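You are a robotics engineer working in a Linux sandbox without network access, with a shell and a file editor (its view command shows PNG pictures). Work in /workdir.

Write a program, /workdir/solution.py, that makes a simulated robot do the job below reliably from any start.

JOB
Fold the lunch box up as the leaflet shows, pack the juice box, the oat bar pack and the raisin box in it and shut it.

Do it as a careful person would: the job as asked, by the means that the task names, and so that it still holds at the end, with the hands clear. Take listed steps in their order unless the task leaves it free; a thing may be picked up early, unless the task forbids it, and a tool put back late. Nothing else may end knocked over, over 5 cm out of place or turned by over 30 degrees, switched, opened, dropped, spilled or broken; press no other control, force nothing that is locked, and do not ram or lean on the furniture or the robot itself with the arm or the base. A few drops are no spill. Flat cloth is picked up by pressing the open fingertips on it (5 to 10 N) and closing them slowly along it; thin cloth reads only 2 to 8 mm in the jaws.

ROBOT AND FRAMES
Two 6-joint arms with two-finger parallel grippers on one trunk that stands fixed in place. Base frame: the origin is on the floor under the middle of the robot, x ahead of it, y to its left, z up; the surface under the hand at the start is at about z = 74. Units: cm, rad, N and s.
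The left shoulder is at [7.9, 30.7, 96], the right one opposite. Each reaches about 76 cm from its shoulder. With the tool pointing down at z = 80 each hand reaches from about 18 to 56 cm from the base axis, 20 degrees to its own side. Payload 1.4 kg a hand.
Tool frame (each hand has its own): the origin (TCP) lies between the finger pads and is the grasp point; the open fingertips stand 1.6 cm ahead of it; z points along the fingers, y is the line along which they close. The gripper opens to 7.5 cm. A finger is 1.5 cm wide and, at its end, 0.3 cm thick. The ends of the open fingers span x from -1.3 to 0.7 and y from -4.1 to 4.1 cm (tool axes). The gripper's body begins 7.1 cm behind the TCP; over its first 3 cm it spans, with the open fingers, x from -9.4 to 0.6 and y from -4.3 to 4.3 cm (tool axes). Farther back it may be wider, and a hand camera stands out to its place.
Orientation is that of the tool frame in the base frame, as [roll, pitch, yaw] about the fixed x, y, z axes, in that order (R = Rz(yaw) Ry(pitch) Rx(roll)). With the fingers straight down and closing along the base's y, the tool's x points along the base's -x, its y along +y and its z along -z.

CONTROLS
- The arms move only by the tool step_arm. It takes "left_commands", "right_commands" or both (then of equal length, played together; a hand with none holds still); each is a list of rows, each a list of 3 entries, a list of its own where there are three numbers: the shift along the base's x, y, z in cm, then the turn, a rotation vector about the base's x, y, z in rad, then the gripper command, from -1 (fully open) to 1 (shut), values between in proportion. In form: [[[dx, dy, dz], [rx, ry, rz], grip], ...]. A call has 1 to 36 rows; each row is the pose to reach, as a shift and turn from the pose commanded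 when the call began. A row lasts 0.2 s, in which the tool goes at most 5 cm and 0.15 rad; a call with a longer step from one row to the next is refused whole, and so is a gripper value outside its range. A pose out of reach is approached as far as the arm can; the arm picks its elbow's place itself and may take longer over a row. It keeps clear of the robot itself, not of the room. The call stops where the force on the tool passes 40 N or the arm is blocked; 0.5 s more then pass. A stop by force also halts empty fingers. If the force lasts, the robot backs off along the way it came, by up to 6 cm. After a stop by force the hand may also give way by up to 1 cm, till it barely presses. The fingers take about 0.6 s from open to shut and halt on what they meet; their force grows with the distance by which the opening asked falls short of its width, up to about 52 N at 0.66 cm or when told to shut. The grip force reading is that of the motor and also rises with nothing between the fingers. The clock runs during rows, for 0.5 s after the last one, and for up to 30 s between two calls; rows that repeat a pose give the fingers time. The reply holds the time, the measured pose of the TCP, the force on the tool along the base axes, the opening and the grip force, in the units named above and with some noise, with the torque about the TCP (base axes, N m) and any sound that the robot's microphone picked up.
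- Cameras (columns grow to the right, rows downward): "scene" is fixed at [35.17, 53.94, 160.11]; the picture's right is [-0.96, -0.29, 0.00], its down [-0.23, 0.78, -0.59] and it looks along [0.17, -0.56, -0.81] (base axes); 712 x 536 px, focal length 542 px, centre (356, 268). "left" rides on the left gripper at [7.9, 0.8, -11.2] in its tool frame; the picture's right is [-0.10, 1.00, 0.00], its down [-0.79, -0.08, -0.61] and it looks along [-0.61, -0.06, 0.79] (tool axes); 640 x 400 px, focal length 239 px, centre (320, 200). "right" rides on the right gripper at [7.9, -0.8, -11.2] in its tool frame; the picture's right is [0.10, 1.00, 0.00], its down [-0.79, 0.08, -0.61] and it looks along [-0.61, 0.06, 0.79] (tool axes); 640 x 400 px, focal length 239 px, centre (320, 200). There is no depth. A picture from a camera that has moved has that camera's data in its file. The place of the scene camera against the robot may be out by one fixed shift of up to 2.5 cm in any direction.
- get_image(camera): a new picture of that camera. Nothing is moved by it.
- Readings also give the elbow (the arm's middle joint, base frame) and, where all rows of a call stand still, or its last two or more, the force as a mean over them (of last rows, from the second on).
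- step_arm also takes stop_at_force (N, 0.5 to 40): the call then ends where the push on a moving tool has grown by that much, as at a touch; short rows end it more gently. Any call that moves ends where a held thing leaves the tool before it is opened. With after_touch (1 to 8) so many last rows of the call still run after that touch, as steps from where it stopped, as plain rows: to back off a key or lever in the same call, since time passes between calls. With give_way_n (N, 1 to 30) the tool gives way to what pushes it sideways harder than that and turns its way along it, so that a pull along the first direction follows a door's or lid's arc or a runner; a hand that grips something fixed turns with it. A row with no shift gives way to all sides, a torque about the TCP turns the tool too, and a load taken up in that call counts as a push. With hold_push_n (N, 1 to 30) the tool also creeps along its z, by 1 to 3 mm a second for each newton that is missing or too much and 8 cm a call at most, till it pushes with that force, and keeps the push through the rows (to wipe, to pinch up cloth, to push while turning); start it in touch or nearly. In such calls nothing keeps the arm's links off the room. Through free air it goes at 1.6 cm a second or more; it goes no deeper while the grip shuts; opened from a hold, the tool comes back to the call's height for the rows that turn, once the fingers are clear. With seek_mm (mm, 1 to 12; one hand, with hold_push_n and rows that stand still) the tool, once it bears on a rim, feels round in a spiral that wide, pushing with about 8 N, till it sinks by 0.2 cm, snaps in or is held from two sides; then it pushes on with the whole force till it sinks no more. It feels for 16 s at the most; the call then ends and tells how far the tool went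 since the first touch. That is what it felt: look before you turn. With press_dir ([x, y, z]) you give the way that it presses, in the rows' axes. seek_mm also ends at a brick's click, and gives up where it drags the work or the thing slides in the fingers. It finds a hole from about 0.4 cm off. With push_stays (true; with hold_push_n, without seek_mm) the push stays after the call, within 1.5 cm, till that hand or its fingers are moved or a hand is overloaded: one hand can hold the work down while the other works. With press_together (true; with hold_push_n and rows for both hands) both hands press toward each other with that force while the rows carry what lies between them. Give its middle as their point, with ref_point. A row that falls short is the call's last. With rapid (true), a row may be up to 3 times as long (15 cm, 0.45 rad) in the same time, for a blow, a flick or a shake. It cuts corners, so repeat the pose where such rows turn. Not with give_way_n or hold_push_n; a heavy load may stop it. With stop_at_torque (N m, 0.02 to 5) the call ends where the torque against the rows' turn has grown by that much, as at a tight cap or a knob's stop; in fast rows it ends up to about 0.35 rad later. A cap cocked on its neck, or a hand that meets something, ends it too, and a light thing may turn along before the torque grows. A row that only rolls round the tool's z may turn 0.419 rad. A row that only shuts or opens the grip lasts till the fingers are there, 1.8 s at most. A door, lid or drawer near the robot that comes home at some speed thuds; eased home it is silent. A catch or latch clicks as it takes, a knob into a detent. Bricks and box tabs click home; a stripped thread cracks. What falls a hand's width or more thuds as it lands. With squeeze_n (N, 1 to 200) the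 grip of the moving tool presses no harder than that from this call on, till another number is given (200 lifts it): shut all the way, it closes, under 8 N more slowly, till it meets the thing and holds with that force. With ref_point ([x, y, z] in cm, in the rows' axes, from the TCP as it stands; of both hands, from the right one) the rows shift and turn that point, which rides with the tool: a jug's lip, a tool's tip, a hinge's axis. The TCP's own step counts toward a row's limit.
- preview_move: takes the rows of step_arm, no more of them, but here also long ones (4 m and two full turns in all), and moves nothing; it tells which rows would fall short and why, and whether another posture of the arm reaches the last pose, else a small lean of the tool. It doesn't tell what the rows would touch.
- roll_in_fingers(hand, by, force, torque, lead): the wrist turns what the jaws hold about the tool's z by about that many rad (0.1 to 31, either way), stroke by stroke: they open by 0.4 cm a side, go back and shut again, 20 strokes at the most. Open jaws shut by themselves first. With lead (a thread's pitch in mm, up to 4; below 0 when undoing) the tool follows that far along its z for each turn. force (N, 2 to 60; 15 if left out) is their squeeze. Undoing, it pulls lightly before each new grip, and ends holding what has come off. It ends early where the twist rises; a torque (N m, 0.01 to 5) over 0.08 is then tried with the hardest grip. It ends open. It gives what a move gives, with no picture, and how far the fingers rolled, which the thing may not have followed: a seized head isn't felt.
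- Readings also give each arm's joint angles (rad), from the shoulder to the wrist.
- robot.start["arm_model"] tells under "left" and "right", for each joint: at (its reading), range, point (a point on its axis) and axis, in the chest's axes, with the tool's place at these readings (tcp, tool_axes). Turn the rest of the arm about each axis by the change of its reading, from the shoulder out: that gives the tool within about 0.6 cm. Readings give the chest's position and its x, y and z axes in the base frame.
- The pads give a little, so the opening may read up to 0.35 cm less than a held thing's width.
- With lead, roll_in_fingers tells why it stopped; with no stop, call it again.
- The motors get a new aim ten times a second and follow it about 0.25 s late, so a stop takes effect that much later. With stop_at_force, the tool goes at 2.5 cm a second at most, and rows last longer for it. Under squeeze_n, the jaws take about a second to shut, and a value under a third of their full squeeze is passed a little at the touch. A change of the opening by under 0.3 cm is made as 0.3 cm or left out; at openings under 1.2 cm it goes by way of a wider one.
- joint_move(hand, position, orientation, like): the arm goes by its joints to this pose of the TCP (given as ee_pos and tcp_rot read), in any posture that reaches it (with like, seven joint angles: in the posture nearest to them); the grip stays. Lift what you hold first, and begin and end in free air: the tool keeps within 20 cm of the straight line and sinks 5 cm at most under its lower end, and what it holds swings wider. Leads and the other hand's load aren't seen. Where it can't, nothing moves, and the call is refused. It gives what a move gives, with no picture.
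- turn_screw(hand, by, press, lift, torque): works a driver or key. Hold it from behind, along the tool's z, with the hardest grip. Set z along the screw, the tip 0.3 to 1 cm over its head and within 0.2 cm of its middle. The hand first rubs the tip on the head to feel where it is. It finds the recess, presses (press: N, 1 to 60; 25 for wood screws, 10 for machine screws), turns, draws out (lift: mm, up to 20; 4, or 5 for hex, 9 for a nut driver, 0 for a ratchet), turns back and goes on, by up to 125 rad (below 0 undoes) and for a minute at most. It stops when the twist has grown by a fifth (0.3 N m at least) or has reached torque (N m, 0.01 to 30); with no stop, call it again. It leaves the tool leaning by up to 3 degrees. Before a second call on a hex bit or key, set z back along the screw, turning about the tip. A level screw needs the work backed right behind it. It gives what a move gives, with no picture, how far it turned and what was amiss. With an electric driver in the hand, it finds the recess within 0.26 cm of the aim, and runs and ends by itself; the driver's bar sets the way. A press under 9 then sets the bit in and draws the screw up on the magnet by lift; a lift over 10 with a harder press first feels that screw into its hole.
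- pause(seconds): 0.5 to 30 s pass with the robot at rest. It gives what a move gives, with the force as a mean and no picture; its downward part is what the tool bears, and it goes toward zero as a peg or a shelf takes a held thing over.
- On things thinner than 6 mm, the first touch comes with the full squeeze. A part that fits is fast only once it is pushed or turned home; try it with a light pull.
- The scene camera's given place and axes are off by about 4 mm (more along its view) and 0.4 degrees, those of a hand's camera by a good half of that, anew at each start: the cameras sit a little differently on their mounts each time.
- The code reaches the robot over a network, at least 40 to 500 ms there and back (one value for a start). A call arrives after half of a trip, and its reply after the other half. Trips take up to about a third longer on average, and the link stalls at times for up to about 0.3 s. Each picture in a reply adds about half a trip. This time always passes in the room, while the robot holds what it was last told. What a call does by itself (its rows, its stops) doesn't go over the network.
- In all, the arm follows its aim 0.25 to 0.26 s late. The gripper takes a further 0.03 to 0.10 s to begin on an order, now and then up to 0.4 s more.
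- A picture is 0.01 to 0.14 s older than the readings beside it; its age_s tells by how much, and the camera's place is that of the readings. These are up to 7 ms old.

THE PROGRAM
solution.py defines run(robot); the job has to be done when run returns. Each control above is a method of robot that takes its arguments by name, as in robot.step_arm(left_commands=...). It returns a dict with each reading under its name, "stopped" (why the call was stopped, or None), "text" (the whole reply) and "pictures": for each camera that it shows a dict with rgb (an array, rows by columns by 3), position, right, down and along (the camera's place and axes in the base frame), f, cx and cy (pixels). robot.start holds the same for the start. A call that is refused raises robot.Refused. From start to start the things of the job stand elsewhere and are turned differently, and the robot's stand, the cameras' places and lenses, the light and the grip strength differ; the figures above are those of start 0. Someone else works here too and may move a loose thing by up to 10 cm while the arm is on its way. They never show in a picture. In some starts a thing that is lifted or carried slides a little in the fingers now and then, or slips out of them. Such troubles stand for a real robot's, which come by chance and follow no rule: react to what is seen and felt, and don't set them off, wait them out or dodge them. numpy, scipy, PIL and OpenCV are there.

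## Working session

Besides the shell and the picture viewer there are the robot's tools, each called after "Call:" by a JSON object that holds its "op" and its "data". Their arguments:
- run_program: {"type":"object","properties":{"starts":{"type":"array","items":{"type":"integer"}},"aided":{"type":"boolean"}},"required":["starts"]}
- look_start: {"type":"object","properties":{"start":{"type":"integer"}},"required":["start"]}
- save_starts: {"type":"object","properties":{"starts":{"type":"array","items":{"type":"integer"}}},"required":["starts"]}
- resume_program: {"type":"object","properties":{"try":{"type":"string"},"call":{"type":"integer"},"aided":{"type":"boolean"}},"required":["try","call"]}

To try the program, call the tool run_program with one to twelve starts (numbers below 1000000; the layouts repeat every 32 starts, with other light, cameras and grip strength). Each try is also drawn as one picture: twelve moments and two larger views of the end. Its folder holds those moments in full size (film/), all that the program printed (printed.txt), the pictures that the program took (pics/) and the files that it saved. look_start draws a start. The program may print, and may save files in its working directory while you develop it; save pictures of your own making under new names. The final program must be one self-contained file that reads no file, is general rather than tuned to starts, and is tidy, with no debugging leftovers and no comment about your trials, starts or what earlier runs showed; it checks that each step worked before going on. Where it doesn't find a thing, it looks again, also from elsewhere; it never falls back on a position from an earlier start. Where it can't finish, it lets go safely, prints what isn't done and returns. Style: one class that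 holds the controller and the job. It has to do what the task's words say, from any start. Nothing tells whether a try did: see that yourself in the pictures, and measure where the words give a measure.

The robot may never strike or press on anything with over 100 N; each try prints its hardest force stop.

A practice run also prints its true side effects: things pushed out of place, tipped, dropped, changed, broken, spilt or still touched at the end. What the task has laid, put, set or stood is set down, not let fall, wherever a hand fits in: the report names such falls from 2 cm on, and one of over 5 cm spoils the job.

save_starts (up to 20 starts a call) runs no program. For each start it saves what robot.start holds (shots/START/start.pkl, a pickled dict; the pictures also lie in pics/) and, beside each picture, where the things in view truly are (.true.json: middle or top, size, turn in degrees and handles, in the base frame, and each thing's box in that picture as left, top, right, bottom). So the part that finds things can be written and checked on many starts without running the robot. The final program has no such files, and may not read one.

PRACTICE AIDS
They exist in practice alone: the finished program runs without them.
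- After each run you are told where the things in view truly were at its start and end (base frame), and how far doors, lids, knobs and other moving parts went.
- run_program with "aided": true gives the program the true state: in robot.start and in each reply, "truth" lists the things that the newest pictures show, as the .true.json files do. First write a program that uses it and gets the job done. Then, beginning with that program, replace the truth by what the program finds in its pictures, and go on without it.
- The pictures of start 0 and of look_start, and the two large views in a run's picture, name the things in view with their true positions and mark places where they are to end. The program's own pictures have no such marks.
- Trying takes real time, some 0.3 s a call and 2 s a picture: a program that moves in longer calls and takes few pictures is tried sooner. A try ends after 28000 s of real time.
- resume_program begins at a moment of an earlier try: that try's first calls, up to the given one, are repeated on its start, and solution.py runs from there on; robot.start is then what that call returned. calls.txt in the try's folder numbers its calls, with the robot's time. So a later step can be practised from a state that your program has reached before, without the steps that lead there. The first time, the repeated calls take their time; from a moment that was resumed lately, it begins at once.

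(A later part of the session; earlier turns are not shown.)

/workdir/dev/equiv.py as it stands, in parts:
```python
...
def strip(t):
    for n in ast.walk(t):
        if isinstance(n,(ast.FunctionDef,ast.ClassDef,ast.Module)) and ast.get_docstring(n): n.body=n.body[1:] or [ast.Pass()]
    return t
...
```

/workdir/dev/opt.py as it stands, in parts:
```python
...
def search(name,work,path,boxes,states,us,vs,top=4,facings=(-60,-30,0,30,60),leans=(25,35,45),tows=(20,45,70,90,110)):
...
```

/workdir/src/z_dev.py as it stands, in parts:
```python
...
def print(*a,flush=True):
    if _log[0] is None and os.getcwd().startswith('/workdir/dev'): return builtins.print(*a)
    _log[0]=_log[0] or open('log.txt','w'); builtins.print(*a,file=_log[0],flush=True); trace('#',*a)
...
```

View /tmp/chk_a.png

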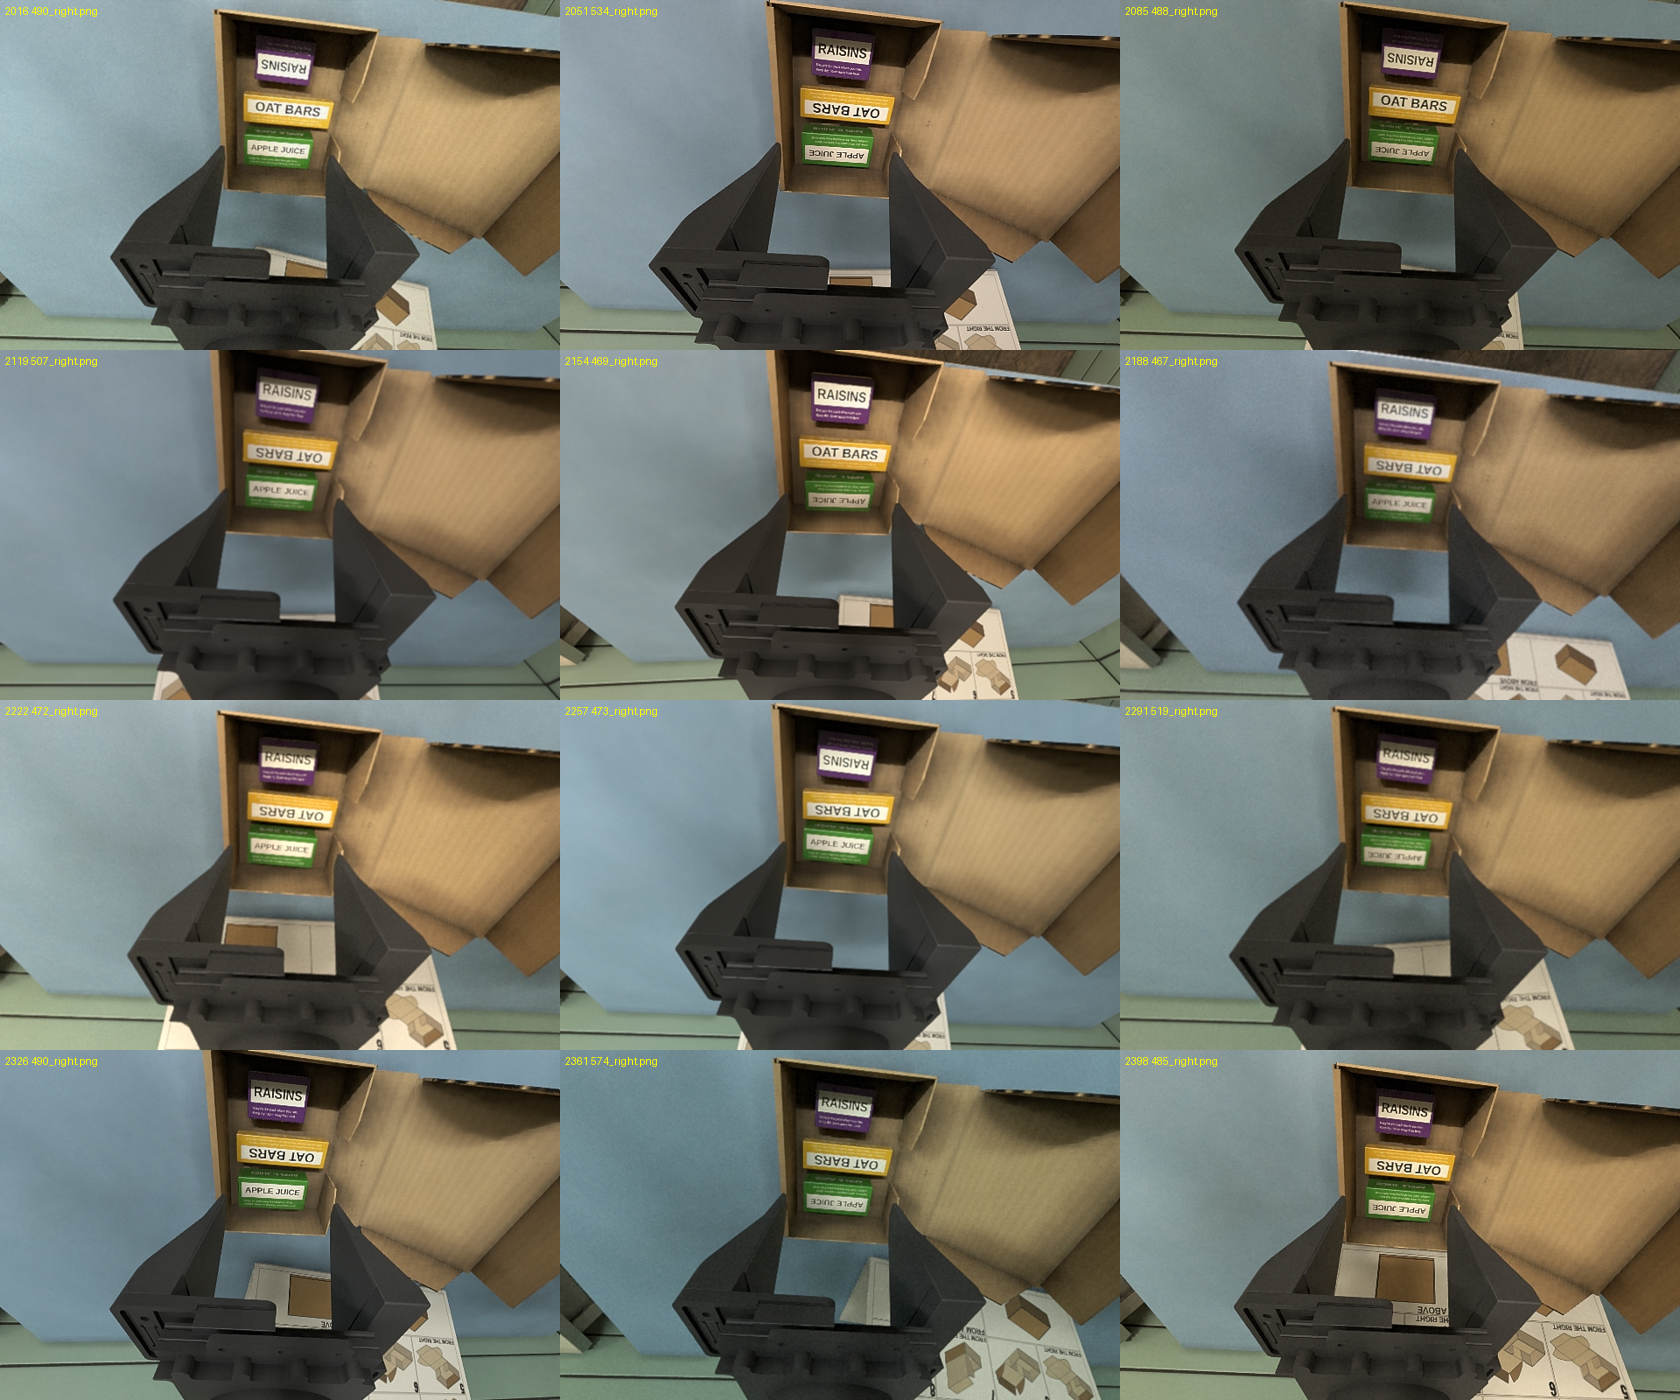

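View /tmp/chk_b.png

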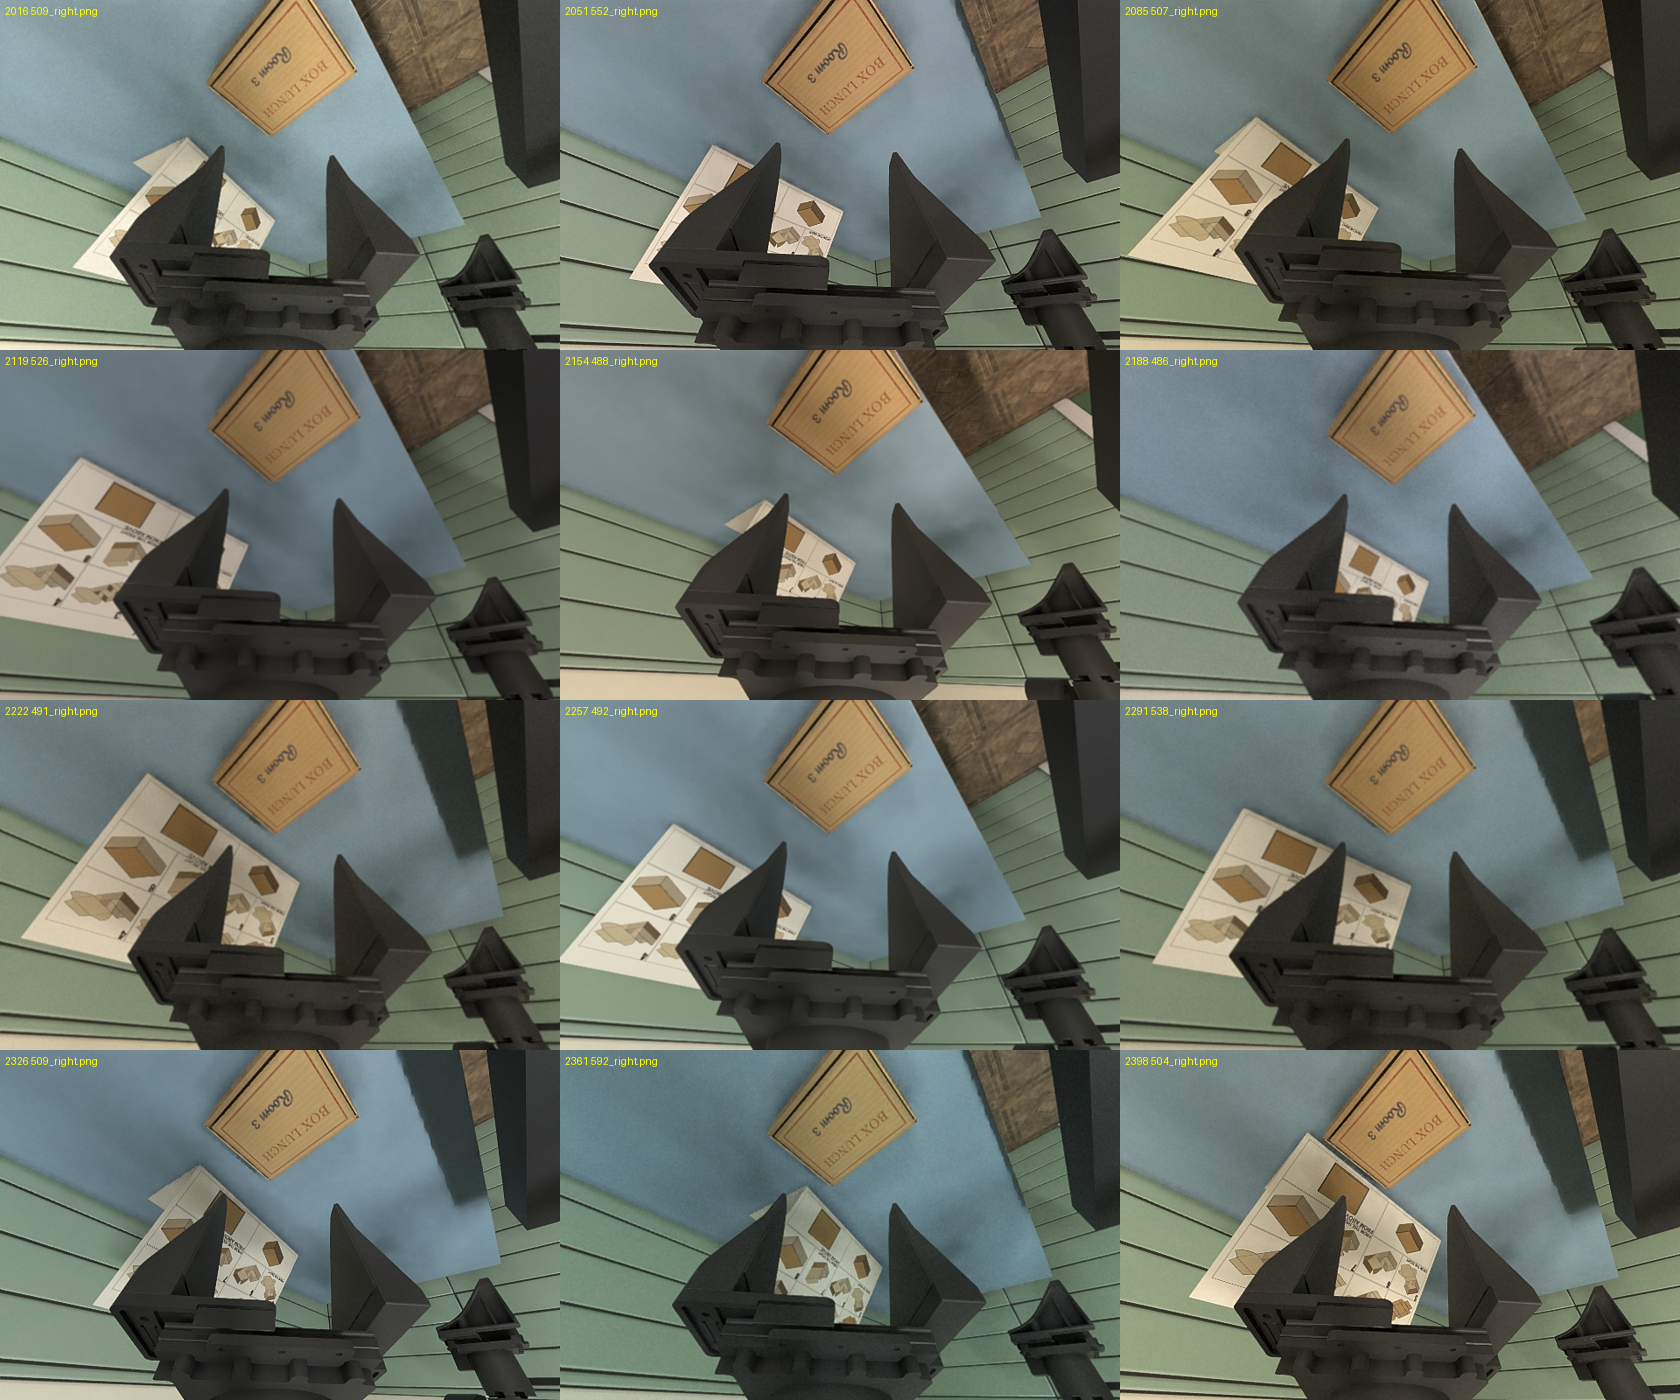

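```bash
cd /workdir; cmp solution.py runs/109_start2398/solution.py && echo same; python3 - <<'E'
import ast,re,collections
s=open('solution.py').read(); t=ast.parse(s)
words=collections.Counter(re.findall(r'[A-Za-z_]\w*',s))
names={n.name for n in ast.walk(t) if isinstance(n,(ast.FunctionDef,ast.ClassDef))}|{n.id for n in ast.walk(t) if isinstance(n,ast.Name) and isinstance(n.ctx,ast.Store)}|{a.asname or a.name for n in ast.walk(t) if isinstance(n,(ast.Import,ast.ImportFrom)) for a in n.names}
print('used once:',[n for n in names if words[n]<2])
print([l.strip() for l in s.splitlines() if re.search(r'#.*\b(trial|start \d|run \d|layout|debug|TODO)',l,re.I)], [l.strip() for l in s.splitlines() if 'print(' in l])
E
cat runs/109_*/printed.txt | grep -v "folded, packed" | cut -c1-75 | sed 's/Trouble with [^:]*: //' | cut -c1-45 | sort | uniq -c
```

```text
same
used once: ['__init__']
[] ['print(f"Trouble with {name}: {trouble}")', 'print("Not done:", ", ".join(name for name, *_ in steps[k:]))', 'print("The lunch box is folded, packed and shut.")']
      1 a panel is not seen to stay up
      7 an ear is not seen to stay in
      2 it slipped out of the fingers
      2 left hand out of reach, approached as far as 
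      1 right hand out of reach, approached as far 
      3 stopped in row 5 (left hand): the arm was blo
      1 the box is not where it was
      1 the front wall's edge could not be lifted
      1 the oat bar pack is not in the
```

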